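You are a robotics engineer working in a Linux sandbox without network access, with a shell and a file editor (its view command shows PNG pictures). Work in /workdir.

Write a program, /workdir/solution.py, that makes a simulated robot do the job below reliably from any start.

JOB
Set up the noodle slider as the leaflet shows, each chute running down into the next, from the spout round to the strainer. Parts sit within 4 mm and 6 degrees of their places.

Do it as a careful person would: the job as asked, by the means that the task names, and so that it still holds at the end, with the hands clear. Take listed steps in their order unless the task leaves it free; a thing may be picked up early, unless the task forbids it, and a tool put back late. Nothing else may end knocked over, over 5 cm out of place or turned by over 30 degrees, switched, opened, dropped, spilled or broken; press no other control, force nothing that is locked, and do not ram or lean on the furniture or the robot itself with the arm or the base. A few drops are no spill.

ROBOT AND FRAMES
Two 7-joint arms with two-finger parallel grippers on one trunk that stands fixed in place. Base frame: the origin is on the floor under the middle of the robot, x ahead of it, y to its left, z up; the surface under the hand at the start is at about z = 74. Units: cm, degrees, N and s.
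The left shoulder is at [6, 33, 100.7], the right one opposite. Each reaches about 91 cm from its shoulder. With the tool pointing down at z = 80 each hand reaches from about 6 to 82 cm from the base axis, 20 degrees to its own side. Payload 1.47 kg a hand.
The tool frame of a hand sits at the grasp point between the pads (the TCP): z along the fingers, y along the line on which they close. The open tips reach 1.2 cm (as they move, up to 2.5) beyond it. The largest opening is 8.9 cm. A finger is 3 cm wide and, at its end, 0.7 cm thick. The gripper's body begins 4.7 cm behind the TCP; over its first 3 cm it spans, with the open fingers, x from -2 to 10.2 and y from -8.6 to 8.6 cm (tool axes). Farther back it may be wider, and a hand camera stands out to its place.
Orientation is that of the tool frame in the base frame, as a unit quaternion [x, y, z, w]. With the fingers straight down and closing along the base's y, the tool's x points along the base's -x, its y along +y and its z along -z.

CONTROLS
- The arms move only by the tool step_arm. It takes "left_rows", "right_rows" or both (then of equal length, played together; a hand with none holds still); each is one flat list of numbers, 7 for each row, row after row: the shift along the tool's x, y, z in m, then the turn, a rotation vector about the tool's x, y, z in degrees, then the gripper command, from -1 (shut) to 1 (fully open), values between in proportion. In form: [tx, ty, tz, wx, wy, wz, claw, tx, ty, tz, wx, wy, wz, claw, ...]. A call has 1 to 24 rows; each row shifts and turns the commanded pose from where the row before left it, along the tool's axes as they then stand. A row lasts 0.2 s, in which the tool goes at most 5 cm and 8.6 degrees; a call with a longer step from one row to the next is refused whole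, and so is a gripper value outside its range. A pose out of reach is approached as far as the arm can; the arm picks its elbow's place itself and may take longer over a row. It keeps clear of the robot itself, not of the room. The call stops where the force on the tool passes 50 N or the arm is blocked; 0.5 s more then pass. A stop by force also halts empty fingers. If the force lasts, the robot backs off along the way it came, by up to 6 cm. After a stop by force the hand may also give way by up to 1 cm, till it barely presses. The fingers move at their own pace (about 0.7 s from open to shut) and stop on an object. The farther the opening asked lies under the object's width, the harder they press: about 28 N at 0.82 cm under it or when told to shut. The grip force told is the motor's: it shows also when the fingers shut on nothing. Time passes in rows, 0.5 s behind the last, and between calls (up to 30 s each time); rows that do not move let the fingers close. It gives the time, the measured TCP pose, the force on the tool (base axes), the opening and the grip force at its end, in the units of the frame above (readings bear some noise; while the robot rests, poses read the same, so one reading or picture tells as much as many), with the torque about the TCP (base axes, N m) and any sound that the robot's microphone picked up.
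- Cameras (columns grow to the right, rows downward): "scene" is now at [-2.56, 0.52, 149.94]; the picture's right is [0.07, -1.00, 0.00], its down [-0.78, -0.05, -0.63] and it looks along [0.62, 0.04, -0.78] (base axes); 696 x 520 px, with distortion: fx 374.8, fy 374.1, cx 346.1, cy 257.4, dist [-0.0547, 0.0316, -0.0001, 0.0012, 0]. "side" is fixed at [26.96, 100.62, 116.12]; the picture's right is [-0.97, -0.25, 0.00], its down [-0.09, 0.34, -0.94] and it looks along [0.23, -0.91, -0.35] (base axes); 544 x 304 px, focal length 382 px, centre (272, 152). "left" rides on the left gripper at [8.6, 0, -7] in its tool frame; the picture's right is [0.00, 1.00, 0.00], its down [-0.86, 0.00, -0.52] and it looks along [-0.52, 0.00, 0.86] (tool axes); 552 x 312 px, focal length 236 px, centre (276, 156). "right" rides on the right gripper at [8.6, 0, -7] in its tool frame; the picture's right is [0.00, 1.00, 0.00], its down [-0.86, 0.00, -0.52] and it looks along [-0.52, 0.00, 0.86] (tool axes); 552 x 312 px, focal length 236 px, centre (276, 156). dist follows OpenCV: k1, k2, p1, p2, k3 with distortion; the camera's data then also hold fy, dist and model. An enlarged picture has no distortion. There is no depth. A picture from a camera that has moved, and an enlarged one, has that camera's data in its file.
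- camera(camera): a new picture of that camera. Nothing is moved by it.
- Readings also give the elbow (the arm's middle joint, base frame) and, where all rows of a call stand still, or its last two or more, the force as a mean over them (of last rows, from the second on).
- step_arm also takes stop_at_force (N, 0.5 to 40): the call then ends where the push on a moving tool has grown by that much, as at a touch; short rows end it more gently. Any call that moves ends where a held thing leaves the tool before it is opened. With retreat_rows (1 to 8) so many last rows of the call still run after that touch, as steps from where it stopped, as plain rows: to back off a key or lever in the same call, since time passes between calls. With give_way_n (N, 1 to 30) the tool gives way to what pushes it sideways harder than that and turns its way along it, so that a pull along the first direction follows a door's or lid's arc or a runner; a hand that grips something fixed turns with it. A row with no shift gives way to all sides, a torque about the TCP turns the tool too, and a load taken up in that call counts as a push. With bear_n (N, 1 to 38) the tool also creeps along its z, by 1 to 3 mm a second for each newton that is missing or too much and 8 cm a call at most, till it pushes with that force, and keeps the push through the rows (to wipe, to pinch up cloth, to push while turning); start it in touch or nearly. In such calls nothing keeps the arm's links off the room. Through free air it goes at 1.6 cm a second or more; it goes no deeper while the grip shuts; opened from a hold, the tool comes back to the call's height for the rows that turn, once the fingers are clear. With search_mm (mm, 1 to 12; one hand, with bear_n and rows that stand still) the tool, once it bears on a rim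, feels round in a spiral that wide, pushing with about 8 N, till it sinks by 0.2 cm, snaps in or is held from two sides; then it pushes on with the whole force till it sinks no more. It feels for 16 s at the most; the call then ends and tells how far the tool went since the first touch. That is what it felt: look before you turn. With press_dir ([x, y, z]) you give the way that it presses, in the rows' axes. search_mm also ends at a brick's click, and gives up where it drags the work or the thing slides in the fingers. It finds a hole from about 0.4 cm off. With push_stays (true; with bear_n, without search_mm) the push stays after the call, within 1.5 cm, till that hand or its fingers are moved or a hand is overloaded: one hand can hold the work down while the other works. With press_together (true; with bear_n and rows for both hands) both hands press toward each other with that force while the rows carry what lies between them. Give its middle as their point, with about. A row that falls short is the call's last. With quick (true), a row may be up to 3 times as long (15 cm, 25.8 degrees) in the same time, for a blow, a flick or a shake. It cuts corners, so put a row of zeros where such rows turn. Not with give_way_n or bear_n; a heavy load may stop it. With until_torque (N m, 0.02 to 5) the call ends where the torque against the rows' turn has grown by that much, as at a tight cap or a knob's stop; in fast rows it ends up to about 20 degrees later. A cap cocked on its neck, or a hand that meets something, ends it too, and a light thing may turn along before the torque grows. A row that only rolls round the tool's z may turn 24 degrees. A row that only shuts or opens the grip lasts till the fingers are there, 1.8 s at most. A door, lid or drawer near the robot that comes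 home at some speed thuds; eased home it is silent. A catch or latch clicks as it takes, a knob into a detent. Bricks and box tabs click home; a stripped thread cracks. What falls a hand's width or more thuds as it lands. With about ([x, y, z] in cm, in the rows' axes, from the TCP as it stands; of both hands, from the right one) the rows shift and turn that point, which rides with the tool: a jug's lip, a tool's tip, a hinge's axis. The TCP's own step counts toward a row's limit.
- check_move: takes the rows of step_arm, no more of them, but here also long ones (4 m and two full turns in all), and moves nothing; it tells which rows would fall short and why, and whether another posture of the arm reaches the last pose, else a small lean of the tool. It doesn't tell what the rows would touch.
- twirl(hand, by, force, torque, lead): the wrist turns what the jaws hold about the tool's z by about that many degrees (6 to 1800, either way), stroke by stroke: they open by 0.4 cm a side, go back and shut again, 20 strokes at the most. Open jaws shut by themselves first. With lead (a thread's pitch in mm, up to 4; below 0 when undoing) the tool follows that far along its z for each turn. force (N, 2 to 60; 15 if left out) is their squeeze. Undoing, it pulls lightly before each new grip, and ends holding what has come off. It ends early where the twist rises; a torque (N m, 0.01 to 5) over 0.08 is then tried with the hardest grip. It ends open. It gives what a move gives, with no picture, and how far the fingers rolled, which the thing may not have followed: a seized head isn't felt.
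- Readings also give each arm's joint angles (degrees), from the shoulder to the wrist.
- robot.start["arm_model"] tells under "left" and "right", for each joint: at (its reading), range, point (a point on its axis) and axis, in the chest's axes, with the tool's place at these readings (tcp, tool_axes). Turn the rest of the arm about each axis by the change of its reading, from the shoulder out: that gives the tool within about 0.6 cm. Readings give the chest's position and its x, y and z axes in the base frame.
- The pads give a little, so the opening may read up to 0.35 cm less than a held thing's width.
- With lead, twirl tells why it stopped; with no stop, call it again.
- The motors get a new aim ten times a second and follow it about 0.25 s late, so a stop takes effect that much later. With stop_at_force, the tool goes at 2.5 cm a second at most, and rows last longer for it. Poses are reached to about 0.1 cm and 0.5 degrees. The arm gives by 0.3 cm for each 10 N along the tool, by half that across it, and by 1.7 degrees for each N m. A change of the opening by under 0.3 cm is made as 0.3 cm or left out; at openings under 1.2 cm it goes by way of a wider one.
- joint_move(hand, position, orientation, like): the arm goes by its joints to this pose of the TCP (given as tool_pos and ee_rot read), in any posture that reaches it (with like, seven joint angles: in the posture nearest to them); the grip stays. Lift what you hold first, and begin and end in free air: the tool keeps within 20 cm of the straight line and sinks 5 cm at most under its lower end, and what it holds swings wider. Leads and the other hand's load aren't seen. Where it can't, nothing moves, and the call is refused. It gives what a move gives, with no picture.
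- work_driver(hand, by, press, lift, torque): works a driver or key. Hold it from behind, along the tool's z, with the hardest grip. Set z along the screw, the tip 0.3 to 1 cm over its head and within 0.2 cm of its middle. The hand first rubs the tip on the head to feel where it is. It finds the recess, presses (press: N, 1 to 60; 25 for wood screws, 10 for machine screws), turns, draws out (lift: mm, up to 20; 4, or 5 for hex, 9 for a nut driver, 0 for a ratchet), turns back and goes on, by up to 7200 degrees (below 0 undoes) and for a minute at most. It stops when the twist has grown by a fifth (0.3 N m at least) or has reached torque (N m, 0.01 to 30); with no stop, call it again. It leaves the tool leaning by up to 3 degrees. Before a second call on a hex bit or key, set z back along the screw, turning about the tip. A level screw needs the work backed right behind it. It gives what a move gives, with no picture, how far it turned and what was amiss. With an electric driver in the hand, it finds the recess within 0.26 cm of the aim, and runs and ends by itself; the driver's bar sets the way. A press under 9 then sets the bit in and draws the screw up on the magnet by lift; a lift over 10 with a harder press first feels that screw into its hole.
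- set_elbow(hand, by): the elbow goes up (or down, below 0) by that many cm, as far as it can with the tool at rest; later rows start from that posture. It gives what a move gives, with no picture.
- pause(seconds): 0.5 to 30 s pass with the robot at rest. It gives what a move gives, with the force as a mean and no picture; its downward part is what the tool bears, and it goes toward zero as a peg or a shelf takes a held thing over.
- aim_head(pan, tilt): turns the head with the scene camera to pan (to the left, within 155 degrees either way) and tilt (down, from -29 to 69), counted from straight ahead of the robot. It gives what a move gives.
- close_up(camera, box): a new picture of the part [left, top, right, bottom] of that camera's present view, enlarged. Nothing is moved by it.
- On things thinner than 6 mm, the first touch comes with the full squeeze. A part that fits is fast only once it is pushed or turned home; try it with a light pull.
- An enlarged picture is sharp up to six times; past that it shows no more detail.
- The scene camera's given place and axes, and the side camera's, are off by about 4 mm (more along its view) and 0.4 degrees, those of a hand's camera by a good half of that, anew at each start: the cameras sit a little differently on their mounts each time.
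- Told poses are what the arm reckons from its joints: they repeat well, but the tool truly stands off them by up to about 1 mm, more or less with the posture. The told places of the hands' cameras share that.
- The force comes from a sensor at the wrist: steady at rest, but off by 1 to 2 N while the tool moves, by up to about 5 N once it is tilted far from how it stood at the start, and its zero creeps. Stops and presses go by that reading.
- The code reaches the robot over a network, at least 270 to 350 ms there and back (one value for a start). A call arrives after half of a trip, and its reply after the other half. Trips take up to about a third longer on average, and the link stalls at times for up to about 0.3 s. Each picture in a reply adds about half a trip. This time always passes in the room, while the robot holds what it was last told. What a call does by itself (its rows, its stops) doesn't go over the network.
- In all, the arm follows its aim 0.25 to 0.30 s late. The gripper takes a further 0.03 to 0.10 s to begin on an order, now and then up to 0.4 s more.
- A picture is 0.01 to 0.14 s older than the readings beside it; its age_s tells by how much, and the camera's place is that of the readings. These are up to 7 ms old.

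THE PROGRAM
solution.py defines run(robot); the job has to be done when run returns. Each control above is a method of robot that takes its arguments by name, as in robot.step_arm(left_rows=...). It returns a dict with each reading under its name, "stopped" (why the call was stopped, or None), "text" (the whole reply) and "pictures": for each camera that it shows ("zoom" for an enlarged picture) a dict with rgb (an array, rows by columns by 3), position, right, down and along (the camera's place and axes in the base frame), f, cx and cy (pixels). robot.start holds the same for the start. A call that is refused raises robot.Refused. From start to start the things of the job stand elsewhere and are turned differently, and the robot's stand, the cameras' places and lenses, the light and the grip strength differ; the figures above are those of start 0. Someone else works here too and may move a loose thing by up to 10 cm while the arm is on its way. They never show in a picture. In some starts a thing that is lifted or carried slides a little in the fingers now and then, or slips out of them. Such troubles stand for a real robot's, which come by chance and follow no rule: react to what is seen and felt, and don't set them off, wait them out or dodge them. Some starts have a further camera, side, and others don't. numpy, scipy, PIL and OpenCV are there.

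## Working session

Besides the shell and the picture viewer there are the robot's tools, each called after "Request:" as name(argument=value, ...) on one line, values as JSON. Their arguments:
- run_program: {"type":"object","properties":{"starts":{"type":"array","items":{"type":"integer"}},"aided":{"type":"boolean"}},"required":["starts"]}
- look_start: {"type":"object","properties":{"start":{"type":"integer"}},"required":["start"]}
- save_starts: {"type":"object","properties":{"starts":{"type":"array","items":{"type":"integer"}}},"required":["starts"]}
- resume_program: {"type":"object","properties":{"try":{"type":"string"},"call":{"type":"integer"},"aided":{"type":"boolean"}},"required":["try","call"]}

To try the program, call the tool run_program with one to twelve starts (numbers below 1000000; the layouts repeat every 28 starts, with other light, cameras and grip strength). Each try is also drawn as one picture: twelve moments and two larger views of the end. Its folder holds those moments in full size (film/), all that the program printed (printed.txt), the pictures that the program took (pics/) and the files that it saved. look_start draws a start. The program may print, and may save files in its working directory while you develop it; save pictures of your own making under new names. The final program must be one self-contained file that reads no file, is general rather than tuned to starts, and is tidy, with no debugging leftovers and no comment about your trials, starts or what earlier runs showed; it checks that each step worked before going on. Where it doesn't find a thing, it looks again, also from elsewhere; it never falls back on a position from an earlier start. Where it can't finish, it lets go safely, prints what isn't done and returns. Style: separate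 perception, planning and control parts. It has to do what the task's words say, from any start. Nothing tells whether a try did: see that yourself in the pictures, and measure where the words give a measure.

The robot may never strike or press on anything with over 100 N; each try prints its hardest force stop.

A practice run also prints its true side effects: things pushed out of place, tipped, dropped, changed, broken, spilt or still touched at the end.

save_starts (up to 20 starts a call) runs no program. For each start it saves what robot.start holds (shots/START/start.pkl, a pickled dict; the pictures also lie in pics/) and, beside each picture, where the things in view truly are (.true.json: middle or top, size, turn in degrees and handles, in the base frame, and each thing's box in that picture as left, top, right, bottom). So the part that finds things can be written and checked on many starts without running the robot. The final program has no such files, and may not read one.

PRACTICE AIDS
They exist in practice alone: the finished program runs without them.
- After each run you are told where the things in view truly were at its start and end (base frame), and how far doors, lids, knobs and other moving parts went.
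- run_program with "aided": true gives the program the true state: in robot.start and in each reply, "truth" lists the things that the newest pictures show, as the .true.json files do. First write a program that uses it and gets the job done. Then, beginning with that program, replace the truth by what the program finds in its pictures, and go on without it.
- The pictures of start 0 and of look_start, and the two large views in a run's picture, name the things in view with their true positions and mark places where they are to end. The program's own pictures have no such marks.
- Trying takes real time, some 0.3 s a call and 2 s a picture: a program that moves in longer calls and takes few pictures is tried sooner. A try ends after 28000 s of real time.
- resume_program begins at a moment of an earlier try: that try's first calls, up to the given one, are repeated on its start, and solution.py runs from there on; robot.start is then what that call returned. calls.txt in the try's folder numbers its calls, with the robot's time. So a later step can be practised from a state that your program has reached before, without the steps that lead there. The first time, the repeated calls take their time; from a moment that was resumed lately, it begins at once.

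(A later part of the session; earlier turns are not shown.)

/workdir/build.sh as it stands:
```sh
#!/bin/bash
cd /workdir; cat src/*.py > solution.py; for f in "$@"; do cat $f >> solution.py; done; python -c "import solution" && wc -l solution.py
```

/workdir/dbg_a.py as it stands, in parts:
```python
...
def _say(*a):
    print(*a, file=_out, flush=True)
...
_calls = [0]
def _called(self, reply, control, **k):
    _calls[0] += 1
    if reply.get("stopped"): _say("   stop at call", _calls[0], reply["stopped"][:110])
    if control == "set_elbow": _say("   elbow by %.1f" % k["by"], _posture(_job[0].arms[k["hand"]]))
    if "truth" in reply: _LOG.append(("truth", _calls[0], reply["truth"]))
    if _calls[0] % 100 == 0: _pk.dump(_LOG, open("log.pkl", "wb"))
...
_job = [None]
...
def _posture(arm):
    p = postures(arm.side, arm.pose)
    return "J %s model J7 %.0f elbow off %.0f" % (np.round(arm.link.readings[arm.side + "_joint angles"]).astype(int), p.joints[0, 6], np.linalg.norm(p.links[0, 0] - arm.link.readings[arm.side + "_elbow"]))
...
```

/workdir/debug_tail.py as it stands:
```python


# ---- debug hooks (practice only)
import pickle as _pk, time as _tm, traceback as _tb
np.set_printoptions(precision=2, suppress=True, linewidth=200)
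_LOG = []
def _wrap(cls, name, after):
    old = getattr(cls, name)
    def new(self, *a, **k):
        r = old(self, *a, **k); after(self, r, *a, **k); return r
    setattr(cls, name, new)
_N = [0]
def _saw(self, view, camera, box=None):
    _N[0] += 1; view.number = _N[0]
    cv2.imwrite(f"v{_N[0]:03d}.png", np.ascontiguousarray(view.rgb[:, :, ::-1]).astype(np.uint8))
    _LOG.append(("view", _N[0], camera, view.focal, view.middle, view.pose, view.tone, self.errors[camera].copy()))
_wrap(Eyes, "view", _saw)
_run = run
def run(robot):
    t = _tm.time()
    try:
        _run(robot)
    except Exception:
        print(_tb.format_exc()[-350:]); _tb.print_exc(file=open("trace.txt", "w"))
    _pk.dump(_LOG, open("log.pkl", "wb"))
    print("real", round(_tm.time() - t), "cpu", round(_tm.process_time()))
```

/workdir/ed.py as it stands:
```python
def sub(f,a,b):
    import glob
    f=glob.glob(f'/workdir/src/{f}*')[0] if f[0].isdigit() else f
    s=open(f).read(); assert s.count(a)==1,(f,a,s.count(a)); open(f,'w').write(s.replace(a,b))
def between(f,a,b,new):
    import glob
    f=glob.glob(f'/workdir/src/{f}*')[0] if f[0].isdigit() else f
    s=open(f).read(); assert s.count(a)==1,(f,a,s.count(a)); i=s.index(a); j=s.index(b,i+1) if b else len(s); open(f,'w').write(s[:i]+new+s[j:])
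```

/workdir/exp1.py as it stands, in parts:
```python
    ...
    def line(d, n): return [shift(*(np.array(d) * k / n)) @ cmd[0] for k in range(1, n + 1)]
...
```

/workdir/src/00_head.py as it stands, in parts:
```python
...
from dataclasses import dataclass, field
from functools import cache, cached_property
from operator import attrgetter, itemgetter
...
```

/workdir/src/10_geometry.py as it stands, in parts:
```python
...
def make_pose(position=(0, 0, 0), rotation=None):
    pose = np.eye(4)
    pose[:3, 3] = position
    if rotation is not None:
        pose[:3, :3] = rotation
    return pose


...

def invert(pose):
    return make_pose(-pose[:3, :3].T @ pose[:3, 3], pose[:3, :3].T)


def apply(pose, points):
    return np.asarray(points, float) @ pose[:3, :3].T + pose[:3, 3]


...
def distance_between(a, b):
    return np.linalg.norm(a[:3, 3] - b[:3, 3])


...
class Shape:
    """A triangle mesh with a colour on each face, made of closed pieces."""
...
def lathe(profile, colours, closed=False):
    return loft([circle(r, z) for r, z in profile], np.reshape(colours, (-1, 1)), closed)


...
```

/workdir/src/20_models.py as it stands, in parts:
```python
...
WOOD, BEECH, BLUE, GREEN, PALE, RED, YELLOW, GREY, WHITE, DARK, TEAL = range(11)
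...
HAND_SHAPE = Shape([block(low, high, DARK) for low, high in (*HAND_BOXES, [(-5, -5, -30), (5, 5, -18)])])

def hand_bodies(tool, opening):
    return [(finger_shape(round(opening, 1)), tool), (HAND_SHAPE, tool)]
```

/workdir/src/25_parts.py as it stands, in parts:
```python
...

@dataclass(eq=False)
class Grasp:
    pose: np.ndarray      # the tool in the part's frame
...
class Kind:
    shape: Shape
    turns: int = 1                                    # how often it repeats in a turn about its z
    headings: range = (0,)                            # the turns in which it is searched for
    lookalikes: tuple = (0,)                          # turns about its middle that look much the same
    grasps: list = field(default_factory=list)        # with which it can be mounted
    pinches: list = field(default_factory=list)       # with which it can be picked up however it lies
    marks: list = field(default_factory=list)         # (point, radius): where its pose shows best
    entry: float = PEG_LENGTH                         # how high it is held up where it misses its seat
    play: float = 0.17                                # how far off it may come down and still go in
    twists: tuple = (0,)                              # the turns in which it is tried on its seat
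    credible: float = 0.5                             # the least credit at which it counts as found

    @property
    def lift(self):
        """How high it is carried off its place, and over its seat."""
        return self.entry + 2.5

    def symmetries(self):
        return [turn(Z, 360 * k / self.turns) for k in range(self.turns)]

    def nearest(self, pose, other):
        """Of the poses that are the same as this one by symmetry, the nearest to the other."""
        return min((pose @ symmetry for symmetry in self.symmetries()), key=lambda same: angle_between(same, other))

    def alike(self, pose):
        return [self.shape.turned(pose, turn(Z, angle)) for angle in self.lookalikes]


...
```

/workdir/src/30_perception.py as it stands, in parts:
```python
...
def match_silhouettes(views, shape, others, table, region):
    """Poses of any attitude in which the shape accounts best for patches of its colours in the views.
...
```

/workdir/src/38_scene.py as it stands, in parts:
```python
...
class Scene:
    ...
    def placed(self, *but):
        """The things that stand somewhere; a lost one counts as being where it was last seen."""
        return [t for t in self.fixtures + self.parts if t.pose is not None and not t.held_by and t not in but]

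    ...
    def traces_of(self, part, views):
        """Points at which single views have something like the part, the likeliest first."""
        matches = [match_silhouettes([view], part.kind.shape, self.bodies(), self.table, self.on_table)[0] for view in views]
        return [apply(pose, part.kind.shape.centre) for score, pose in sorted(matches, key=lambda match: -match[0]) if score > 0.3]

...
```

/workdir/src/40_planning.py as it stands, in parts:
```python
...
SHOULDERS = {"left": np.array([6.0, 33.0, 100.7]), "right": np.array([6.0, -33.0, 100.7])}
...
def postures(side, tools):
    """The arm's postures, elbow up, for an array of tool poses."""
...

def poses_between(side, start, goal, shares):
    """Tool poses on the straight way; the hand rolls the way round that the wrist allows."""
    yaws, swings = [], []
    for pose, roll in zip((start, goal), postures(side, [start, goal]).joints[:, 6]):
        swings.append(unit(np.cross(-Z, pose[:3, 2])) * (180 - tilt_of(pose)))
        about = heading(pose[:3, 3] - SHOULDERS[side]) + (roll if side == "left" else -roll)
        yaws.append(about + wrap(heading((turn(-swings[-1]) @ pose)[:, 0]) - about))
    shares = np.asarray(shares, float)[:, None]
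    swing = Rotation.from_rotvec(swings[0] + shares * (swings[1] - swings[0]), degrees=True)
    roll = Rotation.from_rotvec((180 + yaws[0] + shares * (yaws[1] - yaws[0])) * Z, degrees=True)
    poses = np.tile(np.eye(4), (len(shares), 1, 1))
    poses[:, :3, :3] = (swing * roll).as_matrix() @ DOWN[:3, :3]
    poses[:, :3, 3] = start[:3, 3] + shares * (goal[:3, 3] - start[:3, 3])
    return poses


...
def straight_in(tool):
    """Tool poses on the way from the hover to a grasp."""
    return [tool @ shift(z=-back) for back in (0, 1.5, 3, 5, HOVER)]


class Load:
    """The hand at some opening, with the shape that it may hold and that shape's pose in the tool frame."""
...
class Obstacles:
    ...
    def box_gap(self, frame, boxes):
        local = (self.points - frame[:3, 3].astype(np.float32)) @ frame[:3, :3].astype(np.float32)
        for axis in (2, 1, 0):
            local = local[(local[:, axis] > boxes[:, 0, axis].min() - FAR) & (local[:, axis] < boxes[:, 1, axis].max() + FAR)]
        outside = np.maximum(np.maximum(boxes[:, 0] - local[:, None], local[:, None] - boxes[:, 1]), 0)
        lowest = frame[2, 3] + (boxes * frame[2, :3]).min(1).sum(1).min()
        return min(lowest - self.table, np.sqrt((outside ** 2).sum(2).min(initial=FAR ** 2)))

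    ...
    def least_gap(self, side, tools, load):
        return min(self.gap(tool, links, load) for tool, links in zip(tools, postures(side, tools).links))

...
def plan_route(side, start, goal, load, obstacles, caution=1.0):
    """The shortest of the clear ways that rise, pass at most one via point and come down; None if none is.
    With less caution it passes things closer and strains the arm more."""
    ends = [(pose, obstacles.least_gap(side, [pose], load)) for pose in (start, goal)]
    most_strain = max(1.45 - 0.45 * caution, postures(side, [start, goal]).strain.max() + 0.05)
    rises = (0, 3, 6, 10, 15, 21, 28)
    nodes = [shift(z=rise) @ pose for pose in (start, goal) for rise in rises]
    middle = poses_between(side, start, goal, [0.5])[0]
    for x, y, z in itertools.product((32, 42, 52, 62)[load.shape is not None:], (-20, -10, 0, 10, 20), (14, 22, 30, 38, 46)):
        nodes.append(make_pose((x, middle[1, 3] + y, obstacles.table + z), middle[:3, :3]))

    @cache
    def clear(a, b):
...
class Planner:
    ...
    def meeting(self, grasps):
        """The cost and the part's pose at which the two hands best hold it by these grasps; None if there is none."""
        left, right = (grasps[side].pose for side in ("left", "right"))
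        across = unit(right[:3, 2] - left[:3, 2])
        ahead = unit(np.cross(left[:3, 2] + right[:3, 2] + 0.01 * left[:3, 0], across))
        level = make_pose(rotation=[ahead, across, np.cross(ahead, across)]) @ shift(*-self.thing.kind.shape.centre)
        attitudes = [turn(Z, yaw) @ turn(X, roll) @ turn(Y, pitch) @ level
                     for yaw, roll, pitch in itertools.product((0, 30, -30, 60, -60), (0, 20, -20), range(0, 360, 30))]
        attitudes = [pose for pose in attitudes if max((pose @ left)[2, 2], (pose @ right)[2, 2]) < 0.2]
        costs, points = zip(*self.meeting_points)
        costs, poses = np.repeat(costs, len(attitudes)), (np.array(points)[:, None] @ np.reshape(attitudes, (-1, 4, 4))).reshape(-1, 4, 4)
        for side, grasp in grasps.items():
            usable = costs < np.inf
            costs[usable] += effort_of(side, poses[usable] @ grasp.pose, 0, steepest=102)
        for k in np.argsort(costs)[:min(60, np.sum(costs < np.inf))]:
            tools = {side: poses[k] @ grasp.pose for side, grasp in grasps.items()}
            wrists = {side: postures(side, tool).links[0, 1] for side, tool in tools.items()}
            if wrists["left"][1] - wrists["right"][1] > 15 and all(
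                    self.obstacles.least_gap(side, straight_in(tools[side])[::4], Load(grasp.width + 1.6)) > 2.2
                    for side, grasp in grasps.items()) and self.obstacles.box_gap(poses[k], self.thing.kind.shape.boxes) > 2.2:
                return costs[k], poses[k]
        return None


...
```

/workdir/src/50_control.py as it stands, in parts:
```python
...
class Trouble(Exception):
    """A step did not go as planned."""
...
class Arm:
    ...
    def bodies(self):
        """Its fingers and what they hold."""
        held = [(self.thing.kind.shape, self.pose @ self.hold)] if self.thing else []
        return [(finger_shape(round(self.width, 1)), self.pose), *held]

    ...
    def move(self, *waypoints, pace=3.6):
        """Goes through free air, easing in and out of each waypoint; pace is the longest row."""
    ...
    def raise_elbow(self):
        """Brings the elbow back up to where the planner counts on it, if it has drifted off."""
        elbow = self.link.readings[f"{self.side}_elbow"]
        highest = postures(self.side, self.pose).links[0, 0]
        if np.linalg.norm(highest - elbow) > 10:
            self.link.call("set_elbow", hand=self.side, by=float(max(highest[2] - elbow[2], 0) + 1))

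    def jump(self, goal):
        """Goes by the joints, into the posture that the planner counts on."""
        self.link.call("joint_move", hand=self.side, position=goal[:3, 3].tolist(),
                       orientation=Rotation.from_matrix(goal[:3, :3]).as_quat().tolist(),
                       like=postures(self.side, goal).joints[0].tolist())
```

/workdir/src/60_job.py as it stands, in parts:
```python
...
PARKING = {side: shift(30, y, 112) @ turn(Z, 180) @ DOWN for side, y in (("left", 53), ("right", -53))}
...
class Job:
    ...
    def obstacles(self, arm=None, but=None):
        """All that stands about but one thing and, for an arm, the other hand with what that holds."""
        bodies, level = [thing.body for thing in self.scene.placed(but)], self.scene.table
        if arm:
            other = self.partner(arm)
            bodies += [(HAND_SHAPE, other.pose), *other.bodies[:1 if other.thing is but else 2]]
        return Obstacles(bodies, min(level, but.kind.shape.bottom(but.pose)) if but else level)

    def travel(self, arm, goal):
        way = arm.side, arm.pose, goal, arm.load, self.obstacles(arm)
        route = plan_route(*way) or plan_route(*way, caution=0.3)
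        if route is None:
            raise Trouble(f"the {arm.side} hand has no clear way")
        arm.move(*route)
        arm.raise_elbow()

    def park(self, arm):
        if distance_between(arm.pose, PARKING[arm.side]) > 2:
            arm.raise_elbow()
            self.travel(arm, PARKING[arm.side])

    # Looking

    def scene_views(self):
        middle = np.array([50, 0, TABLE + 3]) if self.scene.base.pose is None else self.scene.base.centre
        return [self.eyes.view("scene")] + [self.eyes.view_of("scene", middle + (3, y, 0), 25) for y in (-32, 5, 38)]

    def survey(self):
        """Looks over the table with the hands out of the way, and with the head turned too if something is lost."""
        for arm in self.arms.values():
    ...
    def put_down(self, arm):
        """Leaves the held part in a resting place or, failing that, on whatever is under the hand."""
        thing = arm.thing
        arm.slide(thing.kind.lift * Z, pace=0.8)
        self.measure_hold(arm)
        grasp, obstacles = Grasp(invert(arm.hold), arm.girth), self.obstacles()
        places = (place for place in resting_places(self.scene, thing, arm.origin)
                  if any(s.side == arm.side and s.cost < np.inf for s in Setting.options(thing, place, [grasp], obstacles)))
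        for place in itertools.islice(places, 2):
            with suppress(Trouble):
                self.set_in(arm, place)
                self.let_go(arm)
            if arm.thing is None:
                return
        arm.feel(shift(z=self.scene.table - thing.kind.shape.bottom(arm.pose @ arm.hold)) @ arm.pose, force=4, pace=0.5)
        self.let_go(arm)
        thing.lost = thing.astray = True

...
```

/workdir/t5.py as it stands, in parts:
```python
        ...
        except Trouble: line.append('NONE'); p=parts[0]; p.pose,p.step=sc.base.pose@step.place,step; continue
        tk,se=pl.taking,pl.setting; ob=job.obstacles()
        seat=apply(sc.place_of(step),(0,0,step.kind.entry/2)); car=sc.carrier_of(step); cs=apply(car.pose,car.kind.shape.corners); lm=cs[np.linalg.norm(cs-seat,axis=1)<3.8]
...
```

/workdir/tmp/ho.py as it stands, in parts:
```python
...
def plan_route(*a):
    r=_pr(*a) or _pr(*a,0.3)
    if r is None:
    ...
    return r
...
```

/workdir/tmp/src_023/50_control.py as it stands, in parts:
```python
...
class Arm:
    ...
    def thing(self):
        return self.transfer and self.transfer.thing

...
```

```bash
cd /workdir && head -120 runs/024_start4/detail.txt | cut -c1-260
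```

```text
   survey v 1 lost ['spout'] changed [('base', 45.9, 4.5, 76.6, -90, 0), ('carton', 79.6, -50.5, 78.8, 88, 0), ('leaflet', 78.0, 8.0, 87.3, -92, 0), ('pillar ho', 58.9, 36.9, 74.9, 89, 0), ('chute', 59.1, -23.7, 76.5, -118, 0), ('chute', 47.0, -24.5, 76.5, 88,
   survey v 5 lost [] changed [('spout', 25.8, 22.0, 75.8, -96, 0)]
   elbow by 2.9 J [-16 -33 -16 120  -9  92 -30] model J7 -40 elbow off 6
('scene', array([-0.1 ,  0.07, -0.21]), array([-0.18, -0.23,  0.19])) ('left', array([-0.13,  0.27,  0.44]), array([-0.14,  0.05,  0.09])) ('right', array([-0.3 , -0.08, -0.05]), array([ 0.12, -0.02,  0.11])) [45.38  5.01 73.99] -89.8696813524059
   survey v 19 lost [] changed [('carton', 78.9, -49.9, 78.7, 88, 0), ('leaflet', 77.4, 8.4, 87.4, -93, 0), ('pillar ho', 58.5, 37.3, 75.0, 89, 0), ('chute', 58.5, -23.2, 76.4, -118, 0), ('chute', 46.5, -24.0, 76.5, 88, 0), ('chute', 34.0, -16.7, 76.5, 18, 0),
== short pillar call 50 t 712.0
   seat v [23, 24] q 0.60 f 0.44 s 0.26 c -1.00 d[ 0.06  0.08 -0.08] r[ 0.1  0.  -0. ]
   measure v [25, 26] q 0.10 f 0.03 s 0.02 c 0.04 d[ 0.23  0.19 -0.02] r[-0.1  0.  -3.6]
   !! call 58 the short pillar isn't where it should be
   opening 5.55 -> 5.57 F [-0.1, 0.1, -0.5] call 59
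   review lost tallest pillar v [28, 29, 30] q 0.07 f 0.02 s 0.01 c 0.00 d[-0.21  0.39 -0.01] r[ 0.  -0.  -0.2]
   survey v 27 lost ['tallest pillar'] changed [('short pil', 56.6, -3.1, 79.0, 2, 0)]
   survey v 31 lost ['tallest pillar'] changed []
   survey v 35 lost ['tallest pillar'] changed []
   traces of tallest pillar [[44.5, -1.4, 76.1], [44.8, -1.5, 75.9]]
   locate v [43, 44, 45] ('tallest p', 43.9, -1.4, 77.2, 177, 90)
     last fit v [43, 44, 45] q 0.84 f 0.75 s 0.34 c 0.84 d[ 0.   -0.    0.01] r[0.1 2.5 0. ]
   elbow by 3.5 J [-15 -33 -16 120  -9  92 -30] model J7 -40 elbow off 6
== tallest pillar call 92 t 791.6
   seat v [46, 47] q 0.41 f 0.36 s 0.24 c -1.00 d[-0.1  -0.13  0.16] r[-0.  -0.1  0. ]
   measure v [48, 49] q 0.56 f 0.39 s 0.21 c 0.56 d[ 0.06  0.13 -0.02] r[0.8 4.6 0.2]
   plan left cost 2.6 gap 0.34 w 2.20 slant 3 set by right J [ -9  22  51 116 -20  54 140] model J7 124 elbow off 8
   measure v [50, 51] q 0.48 f 0.36 s 0.16 c 0.48 d[ 0.04  0.01 -0.07] r[-0.4 -2.7 -0.1]
   opening 0.00 -> 2.16 F [-0.3, 0.3, 0.0] call 109
   HANDOVER call 110
   hold v [52, 53] q 0.70 f 0.46 s 0.22 c 0.70 d[-0.05  0.   -0.08] r[-0.4  1.3  0.2]
   meeting [48.   32.   83.99] cost 3.1 slants 45 45 lean 0
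   hold v [54, 55] q 0.54 f 0.35 s 0.24 c 0.54 d[-0.    0.02  0.02] r[ 0.2  0.7 -0.6]
   measure v [56, 57] q 0.80 f 0.74 s 0.35 c 0.80 d[ 0.02 -0.2   0.12] r[-0.4 -2.1  1.4]
   plan right cost 0.0 gap 1.80 w 2.20 slant 45 set by right J [ 23  28  28 101  42  26   4] model J7 -5 elbow off 5
   measure v [58, 59] q 0.76 f 0.57 s 0.31 c 0.76 d[-0.01 -0.03 -0.03] r[ 0.  -0.6  0.8]
   opening 0.00 -> 2.2 F [0.7, -0.6, 0.2] call 124
   opening 3.76 -> 3.76 F [-0.8, 1.4, -0.4] call 125
   left at J [-60  16  33 121  32  71  46] model J7 40 elbow off 4
   set in at [44.49  7.96 74.77] call 128
   hold v [60, 61] q 0.67 f 0.60 s 0.25 c 0.67 d[ 0.03  0.12 -0.09] r[-0.1  0.2  0. ]
   hold v [62, 63] q 0.44 f 0.39 s 0.14 c 0.44 d[0.   0.01 0.02] r[ 0.   0.1 -0.7]
   poke True 0.00 [ 0.17  0.1  -0.04] <1.2 [-0.02 -0.01  0.03] -0.1 0.0 0.0 0.1 -0.3 0.3 0.0 1.0 5.1 7.9 11.9 4.4
   hold v [64, 65] q 0.41 f 0.40 s 0.13 c 0.41 d[-0.1  -0.03  0.02] r[-0.1  0.4 -0.1]
   opening 3.80 -> 3.76 F [0.3, -0.5, 0.2] call 153
   left at J [43 17  4 91 -1 72 48] model J7 47 elbow off 0
   measure v [66, 67] q 0.47 f 0.41 s 0.16 c 0.44 d[ 0.05 -0.03  0.11] r[-0.   0.1 -0.1]
   SITS True [ 0.07 -0.03  0.11] [-0.   0.1 -0.1]
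   elbow by 4.6 J [-13 -33 -18 120 -10  92 -29] model J7 -40 elbow off 7
   survey v 68 lost [] changed []
== short pillar call 164 t 943.2
   seat v [72, 73] q 0.73 f 0.52 s 0.36 c -1.00 d[-0.01 -0.03  0.01] r[ 0.1  0.  -0.1]
   measure v [74, 75] q 0.08 f 0.02 s 0.02 c 0.03 d[ 0.11  0.04 -0.05] r[ 0.   0.1 -0.1]
   !! call 171 the short pillar isn't where it should be
   opening 5.55 -> 5.57 F [0.4, -0.7, 0.4] call 172
   survey v 76 lost ['short pillar'] changed []
   traces of short pillar [[59.4, -3.2, 76.1], [59.4, -3.2, 76.2]]
   locate v [84, 85, 86] ('short pil', 59.3, -3.3, 76.1, -37, 73)
     last fit v [84, 85, 86] q 0.98 f 0.94 s 0.57 c 0.98 d[0.   0.01 0.01] r[-3.5  0.3  1. ]
   elbow by 2.7 J [-14 -33 -17 120  -9  92 -29] model J7 -40 elbow off 7
== short pillar call 196 t 1012.0
   seat v [87, 88] q 0.79 f 0.50 s 0.52 c -1.00 d[-0.04 -0.04 -0.  ] r[0.  0.  0.1]
   elbow by 7.9 J [-125  -38  158   90    3   45   33] model J7 44 elbow off 5
   measure v [89, 90] q 0.69 f 0.47 s 0.29 c 0.69 d[ 0.18  0.17 -0.11] r[-1.   0.5  0.6]
   plan left cost 2.8 gap 0.87 w 2.20 slant 13 set by right J [-127  -39  159   88    5   46   31] model J7 42 elbow off 5
   measure v [91, 92] q 0.73 f 0.58 s 0.30 c 0.73 d[-0.16 -0.02 -0.12] r[ 0.8  0.2 -0.5]
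   opening 0.00 -> 2.2 F [0.0, 0.0, -0.4] call 214
   HANDOVER call 215
   hold v [93, 94] q 0.43 f 0.34 s 0.17 c 0.43 d[ 0.05 -0.04  0.14] r[-0.7 -0.1  0.4]
   meeting [62.   16.   83.99] cost 2.8 slants 36 36 lean 12
   hold v [95, 96] q 0.58 f 0.49 s 0.20 c 0.58 d[ 0.03 -0.12  0.03] r[ 0.1 -1.3  2.1]
   measure v [97, 98] q 0.61 f 0.56 s 0.30 c 0.61 d[-0.06 -0.01  0.12] r[ 0.3  0.2 -0.4]
   plan right cost 0.0 gap 1.80 w 2.20 slant 36 set by right J [ 24  37   8  81  37  49 -77] model J7 -80 elbow off 1
   measure v [99, 100] q 0.63 f 0.56 s 0.25 c 0.63 d[-0.02  0.01 -0.04] r[-0.2 -0.1  0.2]
   opening 0.00 -> 2.2 F [-0.5, -0.3, 1.0] call 231
   opening 3.80 -> 3.76 F [-0.4, 1.2, -0.4] call 232
   left at J [-150  -31  140  101   58   73   58] model J7 66 elbow off 7
   elbow by 6.1 J [-170   39  149  119  -19   95  -18] model J7 -40 elbow off 14
   set in at [47.48 -6.1  74.74] call 236
   hold v [101, 102] q 0.68 f 0.57 s 0.30 c 0.68 d[ 0.06  0.14 -0.07] r[-0.1 -0.1  0. ]
   hold v [103, 104] q 0.49 f 0.44 s 0.19 c 0.49 d[-0.02 -0.   -0.01] r[-0.   0.1  0.5]
   poke True 0.00 [0.04 0.06 0.01] <2.1 [ 0.01 -0.   -0.03] 0.6 0.6 0.5 0.9 0.4 0.6 0.6 4.1 9.9 13.7 4.5
   hold v [105, 106] q 0.46 f 0.38 s 0.18 c 0.46 d[-0.02  0.06  0.01] r[0.5 0.2 0.1]
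   opening 3.80 -> 3.76 F [0.0, -0.2, 0.9] call 258
   left at J [ 28   4  -1 126  15  46 -73] model J7 -73 elbow off 0
   measure v [107, 108] q 0.55 f 0.42 s 0.23 c 0.55 d[-0.02  0.01  0.07] r[-0.   0.  -0.3]
   SITS True [-0.01  0.02  0.07] [-0.   0.  -0.3]
   survey v 109 lost [] changed []
== chute on the shortest pillar call 267 t 1157.7
   seat v [113, 114] q 0.66 f 0.60 s 0.26 c -1.00 d[ 0.07  0.12 -0.02] r[-0.   0.  -0.3]
   measure v [115, 116] q 1.00 f 0.99 s 0.62 c 1.00 d[ 0.14  0.1  -0.07] r[-0.1  0.1  0.2]
   plan left cost 0.0 gap 1.80 w 4.20 slant 0 set by left J [ -94  -29  150  101   17   55 -112] model J7 -101 elbow off 6
   measure v [117, 118] q 0.99 f 0.98 s 0.61 c 0.99 d[ 0.   -0.01 -0.02] r[ 0.  -0.1 -0. ]
   opening 0.00 -> 4.16 F [-0.2, 0.6, 2.4] call 281
   set in at [39.13 -0.44 78.95] call 282
   hold v [119, 120] q 0.86 f 0.72 s 0.50 c 0.86 d[-0.05 -0.08  0.08] r[ 0.1 -0.1  0.1]
   hold v [121, 122] q 0.82 f 0.79 s 0.40 c 0.82 d[ 0.02 -0.02 -0.02] r[-0.2  0.  -0.2]
   poke True 0.00 [-0.03  0.03  0.09] <1.1 [-0.05 -0.01  0.01] -0.6 -0.7 -0.5 -0.5 -0.6 -0.7 -0.3 3.6 8.3 15.3 0.4
   hold v [123, 124] q 0.75 f 0.69 s 0.33 c 0.75 d[ 0. -0.  0.] r[-0.  -0.  -0.1]
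   opening 5.76 -> 5.81 F [-0.2, 0.3, 0.0] call 308
   left at J [-81  -7 125 122   7  54 -50] model J7 -45 elbow off 3
   measure v [125, 126] q 0.92 f 0.85 s 0.45 c 0.92 d[0.05 0.03 0.01] r[-0.2 -0.4 -0. ]
   SITS True [0.03 0.03 0.01] [-0.2 -0.4 -0. ]
   elbow by 9.5 J [-173   38  150  119  -18   95  -19] model J7 -40 elbow off 13
   survey v 127 lost [] changed []
== chute on the short pillar call 319 t 1244.1
   seat v [131, 132] q 0.60 f 0.51 s 0.24 c -1.00 d[ 0.02  0.01 -0.09] r[-0.  -0.1  0. ]
   measure v [133, 134] q 0.99 f 0.97 s 0.61 c 0.99 d[-0.06 -0.04  0.04] r[ 0.2 -0.1  0. ]
   plan right cost 0.0 gap 1.80 w 4.20 slant 0 set by right J [ -8  20  21 111  -9  50 -45] model J7 -51 elbow off 3
   measure v [135, 136] q 0.97 f 0.92 s 0.56 c 0.97 d[-0.01 -0.04 -0.03] r[-0.   0.1 -0. ]
   opening 0.00 -> 4.16 F [-0.3, -0.2, 0.7] call 331
   set in at [47.47 -6.1  83.53] call 332
   hold v [137, 138] q 0.90 f 0.84 s 0.51 c 0.90 d[ 0.08  0.15 -0.05] r[-0.1  0.   0.3]
   hold v [139, 140] q 0.86 f 0.80 s 0.48 c 0.86 d[-0.01  0.01  0.01] r[ 0.1  0.1 -0. ]
   poke True 0.00 [ 0.03  0.01 -0.02] <1.9 [ 0.03 -0.08  0.02] 0.3 0.3 0.4 0.4 0.3 0.4 0.5 2.4 6.6 11.4 4.3
   hold v [141, 142] q 0.85 f 0.79 s 0.46 c 0.85 d[-0.   -0.01 -0.  ] r[-0.1 -0.   0. ]
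   opening 5.76 -> 5.72 F [-0.3, 0.0, 0.8] call 358
   left at J [ 10   5  23 114  -2  60  34] model J7 33 elbow off 1
   measure v [143, 144] q 0.93 f 0.89 s 0.44 c 0.93 d[0.04 0.02 0.05] r[ 0.  -0.1 -0.3]
   SITS True [0.04 0.02 0.05] [ 0.  -0.1 -0.3]
   survey v 145 lost [] changed []
== chute on the tall pillar call 367 t 1322.2
   seat v [149, 150] q 0.80 f 0.79 s 0.36 c -1.00 d[-0.07 -0.06 -0.02] r[ 0.2 -0.   0.2]
   measure v [151, 152] q 0.99 f 0.98 s 0.63 c 0.99 d[ 0.01 -0.11 -0.03] r[ 0.2 -0.  -0. ]
   plan right cost 1.6 gap 0.79 w 4.20 slant 0 set by right J [  6 -17  -2 154  -1  43 -74] model J7 -75 elbow off 0
```

```bash
cd /workdir && cat > tmp/e1.py <<'EOF'
from ed import *
sub('10','''def invert(pose):''','''def pointing(start, end):
    """A pose at the one point with its z towards the other."""
    return make_pose(start, Rotation.align_vectors([np.subtract(end, start)], [Z])[0].as_matrix())


def invert(pose):''')
sub('20','''

def hand_bodies(tool, opening):''','''LIMB_SHAPE = Shape([lathe([(6, -9), (10, -4), (10, 27), (6, 35)], DARK)])      # with the berth that the robot gives it


def hand_bodies(tool, opening):''')
sub('40','''def poses_between(side''','''def limb_bodies(side, tool):
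    """The upper arm and the forearm, from the elbow out."""
    elbow, wrist, _ = postures(side, tool).links[0]
    return [(LIMB_SHAPE, pointing(elbow, end)) for end in (SHOULDERS[side], wrist)]


def poses_between(side''')
sub('40','''    most_strain = max(''','''    if ends[1][1] < 0.02:
        return None
    most_strain = max(''')
between('40','''        for k in np.argsort(costs)[:min(60''','''@dataclass
class Handover''','''        ranking = np.argsort(costs)[:min(80, np.sum(costs < np.inf))]
        return next(((costs[k], poses[k]) for k in ranking if self.has_room(poses[k], grasps)), None)

    def has_room(self, pose, grasps):
        """Whether the part in this pose and the arms that hold it keep clear of all things and of each other."""
        ways = {side: straight_in(pose @ grasp.pose)[::4] for side, grasp in grasps.items()}
        left, right = (postures(side, ways[side]).links[0, 1] for side in ("left", "right"))
        if left[1] - right[1] < 15 or self.obstacles.box_gap(pose, self.thing.kind.shape.boxes) < 2.2:
            return False
        return all(obstacles.least_gap(side, ways[side], Load(grasps[side].width + 1.6)) > 2.2
                   for side, other in itertools.permutations(grasps)
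                   for obstacles in (self.obstacles, Obstacles(limb_bodies(other, ways[other][0]))))


''')
sub('50','''    @property
    def load(self):''','''    @property
    def twisted(self):
        """Whether the upper arm has rolled over, which leaves the shoulder's joints near their limits."""
        return abs(self.link.readings[f"{self.side}_joint angles"][2]) > 60

    @property
    def load(self):''')
sub('60','''"""All that stands about but one thing and, for an arm, the other hand with what that holds."""''','''"""All that stands about but one thing and, for an arm, the other arm with what that holds."""''')
sub('60','''            bodies += [(HAND_SHAPE, other.pose), *other.bodies[:1 if other.thing is but else 2]]''','''            bodies += [*limb_bodies(other.side, other.pose), (HAND_SHAPE, other.pose), *other.bodies[:1 if other.thing is but else 2]]''')
between('60','''    def travel(self, arm, goal):''','''    # Looking''','''    def route(self, arm, goal):
        way = arm.side, arm.pose, goal, arm.load, self.obstacles(arm)
        route = plan_route(*way) or plan_route(*way, caution=0.3)
        if route is None:
            raise Trouble(f"the {arm.side} hand has no clear way")
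        return route

    def travel(self, arm, goal):
        arm.move(*self.route(arm, goal))
        arm.raise_elbow()

    def park(self, arm):
        if distance_between(arm.pose, PARKING[arm.side]) > 2:
            arm.raise_elbow()
            arm.move(*self.route(arm, PARKING[arm.side]))
            if arm.twisted:
                arm.jump(PARKING[arm.side])

''')
sub('60','''grasp, obstacles = Grasp(invert(arm.hold), arm.girth), self.obstacles()''','''grasp, obstacles = Grasp(invert(arm.hold), arm.girth), self.obstacles(arm)''')
sub('38','''        matches = [match_silhouettes([view], part.kind.shape, self.bodies(), self.table, self.on_table)[0] for view in views]''','''        region = partial(self.on_table, margin=5)
        matches = [match_silhouettes([view], part.kind.shape, self.bodies(), self.table, region)[0] for view in views]''')
sub('00','from functools import cache, cached_property','from functools import cache, cached_property, partial')
EOF
./py tmp/e1.py && ./build.sh && cat tmp/ho.py
```

```text
2149 solution.py
from t5 import *
from scipy.spatial import ConvexHull
def stable(kind):
    S=kind.shape; H=ConvexHull(S.corners); com=S.samples[0].mean(0) if kind in (CHUTE,SPOUT) else S.centre*(1,1,0.9 if kind in (CUP,STRAINER) else 1)
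    out=[]
    groups={}
    for eq,simp in zip(H.equations,H.simplices): groups.setdefault(tuple(np.round(eq,2)),[]).append((eq,simp))
    for g in groups.values():
        eq=g[0][0]; n=eq[:3]; p=com-(n@com+eq[3])*n
        for _,simp in g:
            a,b,c=S.corners[simp]; w=np.linalg.lstsq(np.array([b-a,c-a]).T,p-a,rcond=None)[0]
            if w.min()>-0.02 and w.sum()<1.02:
                R=Rotation.align_vectors([-Z],[n])[0].as_matrix(); T=make_pose(rotation=R)@shift(*-S.centre); out.append(shift(z=-S.bottom(T))@T); break
    return out
_pr=plan_route; _n=[0]
def plan_route(*a):
    r=_pr(*a) or _pr(*a,0.3)
    if r is None:
        _n[0]+=1; side,s,g,L,ob=a; pickle.dump((side,s,g,L.opening,next((k for k in SH if SH[k].shape is L.shape),None),L.pose,ob.points,ob.table),open(f'tmp/nr_{os.getpid()}_{_n[0]}.pkl','wb'))
    return r
if __name__=='__main__':
  seed=int(sys.argv[1]); rng=np.random.default_rng(seed)
  for idx in map(int,sys.argv[3:]):
    line=[]
    for rep in range(int(sys.argv[2])):
        st=int(rng.integers(14)); sc=true_scene(st); job=fakejob(sc)
        for s in sc.steps[:idx]:
            p=next(x for x in sc.parts if x.kind is s.kind and x.step is None); p.pose,p.step=sc.base.pose@s.place,s
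        step=sc.steps[idx]; p=next(x for x in sc.parts if x.kind is step.kind and x.step is None)
        A=stable(p.kind); A=[a for a in A if a[2,2]<0.95]; ob=job.obstacles(but=p); o=p.centre; g=(sc.base.pose@step.place)[:3,3]
        for _ in range(300):
            a=A[rng.integers(len(A))]; c=o+rng.uniform()*(g-o)+rng.normal(size=3)*4
            onb=np.all(np.abs(apply(invert(sc.base.pose),c)[:2])<(14,9.5))
            T=shift(c[0],c[1],74+2.02*onb)@turn(Z,rng.uniform(0,360))@a
            pts=ob.points[ob.points[:,2]>T[2,3]*0+74+2.1*onb]; 
            from scipy.spatial import cKDTree
            if cKDTree(pts).query(apply(T,p.kind.shape.cloud))[0].min()>0.4 and sc.on_table(c,3): break
        p.pose,p.astray=T,True; t0=time.time()
        try: pl=job.make_plan([p],step)
        except Trouble: line.append('NONE(%d,%s,z%.1f,%s)'%(st,apply(invert(sc.base.pose),p.centre)[:2].round().astype(int).tolist(),T[2,2],'b'*int(onb))); pickle.dump((st,idx,T),open(f'tmp/none_{seed}_{idx}_{rep}.pkl','wb')); continue
        tk,se=pl.taking,pl.setting; t1=time.time()-t0; tag=''
        ob=job.obstacles()
        if not plan_route(tk.side,PARKING[tk.side],tk.tool@shift(z=-HOVER),Load(tk.room[1]),ob): tag+='R1'
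        if tk.side!=se.side:
            h=job.planner(p,step).handover(tk.side,tk.grasp)
            if h is None: line.append('OUT'+tag+'/t%.0f'%t1); continue
            ob=job.obstacles(but=p); A_=h.pose@tk.grasp.pose; B_=h.pose@h.grasp.pose
            if not plan_route(tk.side,tk.above,A_,Load(tk.grasp.width,p.kind.shape,invert(tk.grasp.pose)),ob): tag+='R2'
            B=[t.body for t in sc.placed(p)]
            if not plan_route(se.side,PARKING[se.side],B_@shift(z=-HOVER),Load(h.grasp.width+2.4),Obstacles(B+hand_bodies(A_,tk.grasp.width)+[(p.kind.shape,h.pose)],74)): tag+='R3'
            if not plan_route(tk.side,A_@shift(z=-HOVER),PARKING[tk.side],Load(tk.grasp.width+1.6),Obstacles(B+hand_bodies(B_,h.grasp.width)+[(p.kind.shape,h.pose)],74)): tag+='R4'
            if not plan_route(se.side,B_,h.setting.above,Load(h.grasp.width,p.kind.shape,invert(h.grasp.pose)),ob): tag+='R5'
            line.append('%s%.0f+%.0f/s%.0f,%.0f,%.0f/h%.0f/t%.0f%s'%(tk.side[0],tk.cost,h.cost,slant(tk.tool),slant(A_),slant(B_),apply(h.pose,p.kind.shape.centre)[2]-74,t1,tag))
        else: line.append('D%s%.0f/s%.0f%s'%(tk.side[0],pl.cost,slant(tk.tool),tag))
    print(step.name[:14],*line,flush=True)
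```

```bash
cd /workdir && python - <<'EOF'
s=open('tmp/ho.py').read()
s=s.replace("B+hand_bodies(A_,tk.grasp.width)","B+limb_bodies(tk.side,A_)+hand_bodies(A_,tk.grasp.width)").replace("B+hand_bodies(B_,h.grasp.width)","B+limb_bodies(se.side,B_)+hand_bodies(B_,h.grasp.width)")
s=s.replace("apply(h.pose,p.kind.shape.centre)[2]-74,t1,tag))","apply(h.pose,p.kind.shape.centre)[2]-74,t1,tag+'y%.0f'%apply(h.pose,p.kind.shape.centre)[1]))")
open('tmp/ho.py','w').write(s)
s=open('t5.py').read()
s=s.replace("tk,se=pl.taking,pl.setting; ob=job.obstacles()","tk,se=pl.taking,pl.setting; o='left' if se.side=='right' else 'right'; ob=Obstacles([t.body for t in sc.placed()]+limb_bodies(o,PARKING[o])+hand_bodies(PARKING[o],8),74)")
open('t5.py','w').write(s)
EOF
(timeout 570 ./py t5.py 0 1 2 3 4 5 6 7 8 9 10 11 12 13 > tmp/o1.txt 2>&1 &) ; timeout 570 ./py tmp/ho.py 3 7 0 2 4 6 8 10 11 12; cat tmp/o1.txt
```

```text
dipping cup l0+13/s0,90,90/h15/t2y32 r1+4/s12,44,44/h10/t10y32 Dl6/s37 l2+6/s10,45,45/h10/t7y-32 l3+4/s10,45,45/h10/t19y-32 Dr8/s37 r2+6/s12,44,44/h10/t12y16
pump l1+6/s0,45,45/h10/t4y-16 l0+7/s0,45,45/h10/t3y32 l0+7/s0,65,25/h10/t6y32 Dr7/s42 l1+13/s15,82,82/h15/t2y32 l0+9/s0,45,45/h10/t3y-16 l0+7/s0,45,45/h10/t3y24
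tallest pillar l2+3/s0,45,45/h10/t13y32 l3+3/s17,17,57/h10/t14y-32 r2+3/s0,45,45/h10/t18y32 r2+3/s0,45,45/h10/t21y32 l2+3/s0,45,45/h10/t10y32 l3+5/s60,60,60/h15/t3y32 r3+6/s60,64,64/h10/t2y24
short pillar l3+3/s0,45,45/h10/t17y32 l2+3/s0,45,45/h10/t12y-32 r2+5/s0,45,45/h10/t8y-24 l2+3/s0,45,45/h10/t5y32 l2+4/s0,45,45/h10/t7y24 l2+3/s0,45,45/h10/t11y-32 l3+4/s15,52,52/h10/t16y32
chute on the s r1+12/s17,83,83/h21/t8y-32 Dr1/s23 l1+3/s7,41,41/h10/t3y32 l1+3/s14,25,25/h10/t2y-24 OUT/t1 r1+5/s2,39,39/h10/t2y-16 r4+3/s20,46,46/h10/t2y32
chute on the t Dr7/s42 r3+3/s20,43,43/h10/t6y32 r1+11/s8,96,56/h21/t13y-32 Dr2/s23 Dl4/s47 r0+11/s7,98,58/h21/t12y-32 r1+3/s8,43,43/h10/t9y32
riser pipe l2+4/s0,45,45/h10/t8y24 l2+3/s0,40,40/h10/t18y-32 l2+3/s0,45,45/h15/t11y32 r2+3/s0,45,45/h10/t16y32 l2+4/s0,52,52/h10/t6y24 l3+6/s60,60,60/h21/t4y-32 l2+3/s15,17,57/h10/t22y-32
spout l3+6/s4,50,50/h10/t9y-32 r3+6/s18,50,50/h10/t11y-32 l2+5/s17,45,45/h10/t10y-32 r2+5/s17,45,45/h10/t9y-32 l2+6/s4,50,50/h10/t1y32 r2+6/s4,50,50/h10/t11y-32 r2+6/s4,50,50/h10/t10y-32
0 l0.0/0 l2.3/0 l2.1/0 l1.1/0 l0.0/0 l0.0/0 l1.3/12 l0.8/0 r0.3/0 r0.3/0 r0.3/0 l0.0/0 l3.2/0 t15
1 l0.0/0 r2.3/0 l1.9/0 l2.2/12 l0.0/0 r0.1/0 l1.4/12 r2.6/12 l0.8/12 r0.3/0 r0.2/0 l0.0/0 l3.8/0 t16
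2 l0.5/12 l2.5/0 l1.9/0 l1.2/0 l0.0/0 l0.0/0 l1.2/12 r1.6/0n r0.9/0 r0.0/0 r0.6/0 l0.0/0 l3.5/0 t15
3 r0.5/12 r2.3/0 l2.0/0 r1.2/0 l0.0/0 l0.0/0 l1.4/12 l0.0/0 r0.5/0 r1.2/0n r0.2/0 l0.0/0 l3.3/0 t16
4 l0.0/0 l2.6/0 l2.1/0 l1.2/0 l0.0/0 l0.0/0 l1.2/12 l0.2/0 r0.2/0 r1.8/0n r0.3/0 l0.0/0 r3.0/0 t14
5 l0.0/0 l2.3/0 r2.0/0 l1.2/0 l0.0/0 l0.0/0 l1.3/12 r0.4/0 r1.2/0n r1.6/0n r0.5/0 l0.0/0 l3.7/0 t15
6 r0.0/0 r2.9/12 r2.4/12 l1.4/0 l0.0/0 l0.0/0 l1.2/12 r0.4/0 r0.2/0 r1.3/0n l0.8/12 l0.0/0 l3.3/0 t15
7 l0.1/0 l2.3/0 r1.9/0 l1.1/0 l0.0/0 l0.0/0 l1.4/12 l0.8/12 r0.2/0 r0.3/0 r0.9/0 l0.0/0 r4.2/24 t14
8 l0.1/0 l2.3/0 l1.9/0 r1.1/0 l0.0/0 l0.0/0 l1.5/12 r0.0/0 r0.2/0 l0.0/0 r0.4/0 l0.0/0 l4.6/0n t15
9 l0.1/0 l2.5/0 l1.9/0 l2.2/0 l0.0/0 l0.5/12 l1.4/12 r0.3/0 r0.2/0 r0.7/12 r0.3/0 l0.0/0 l3.1/0 t12
10 l0.0/0 r2.3/0 l2.6/0 r1.2/0 l0.0/0 l0.0/0 l1.3/12 l2.0/12n r1.6/0 r1.9/0n r0.3/0 l0.0/0 r3.0/0 t17
11 l0.1/0 l3.0/12 l2.0/0 l1.1/0 l0.5/12 l1.2/12 l2.2/24 r1.1/0 r0.2/0 r0.3/0 r0.2/0 l0.5/0 l3.0/0 t11
12 l0.0/0 l2.3/0 r1.9/0 l1.4/0 l0.1/0 r0.5/12 l2.4/24 r0.6/0 r0.6/0 r0.1/0 r0.4/0 l0.0/0 l3.0/0 t13
13 l0.0/0 l2.3/0 l2.0/0 r1.2/0 l0.1/0 r1.0/24 l2.3/24 r0.6/0 r0.5/0 r0.5/0 r0.3/0 l0.2/0 l3.6/0 t12
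```

```bash
cd /workdir && python - <<'EOF'
s=open('dbg_a.py').read()
s=s.replace('''    if control == "set_elbow"''','''    for line in reply["text"].split("\\n"):
        if "out of reach" in line or "sound" in line or "heard" in line: _say("   NOTE call", _calls[0], line[:200])
    if control == "joint_move": _say("   jump call", _calls[0], _posture(_job[0].arms[k["hand"]]))
    if control == "set_elbow"''')
open('dbg_a.py','w').write(s)
EOF
./build.sh debug_tail.py dbg_a.py
```

```text
2268 solution.py
```

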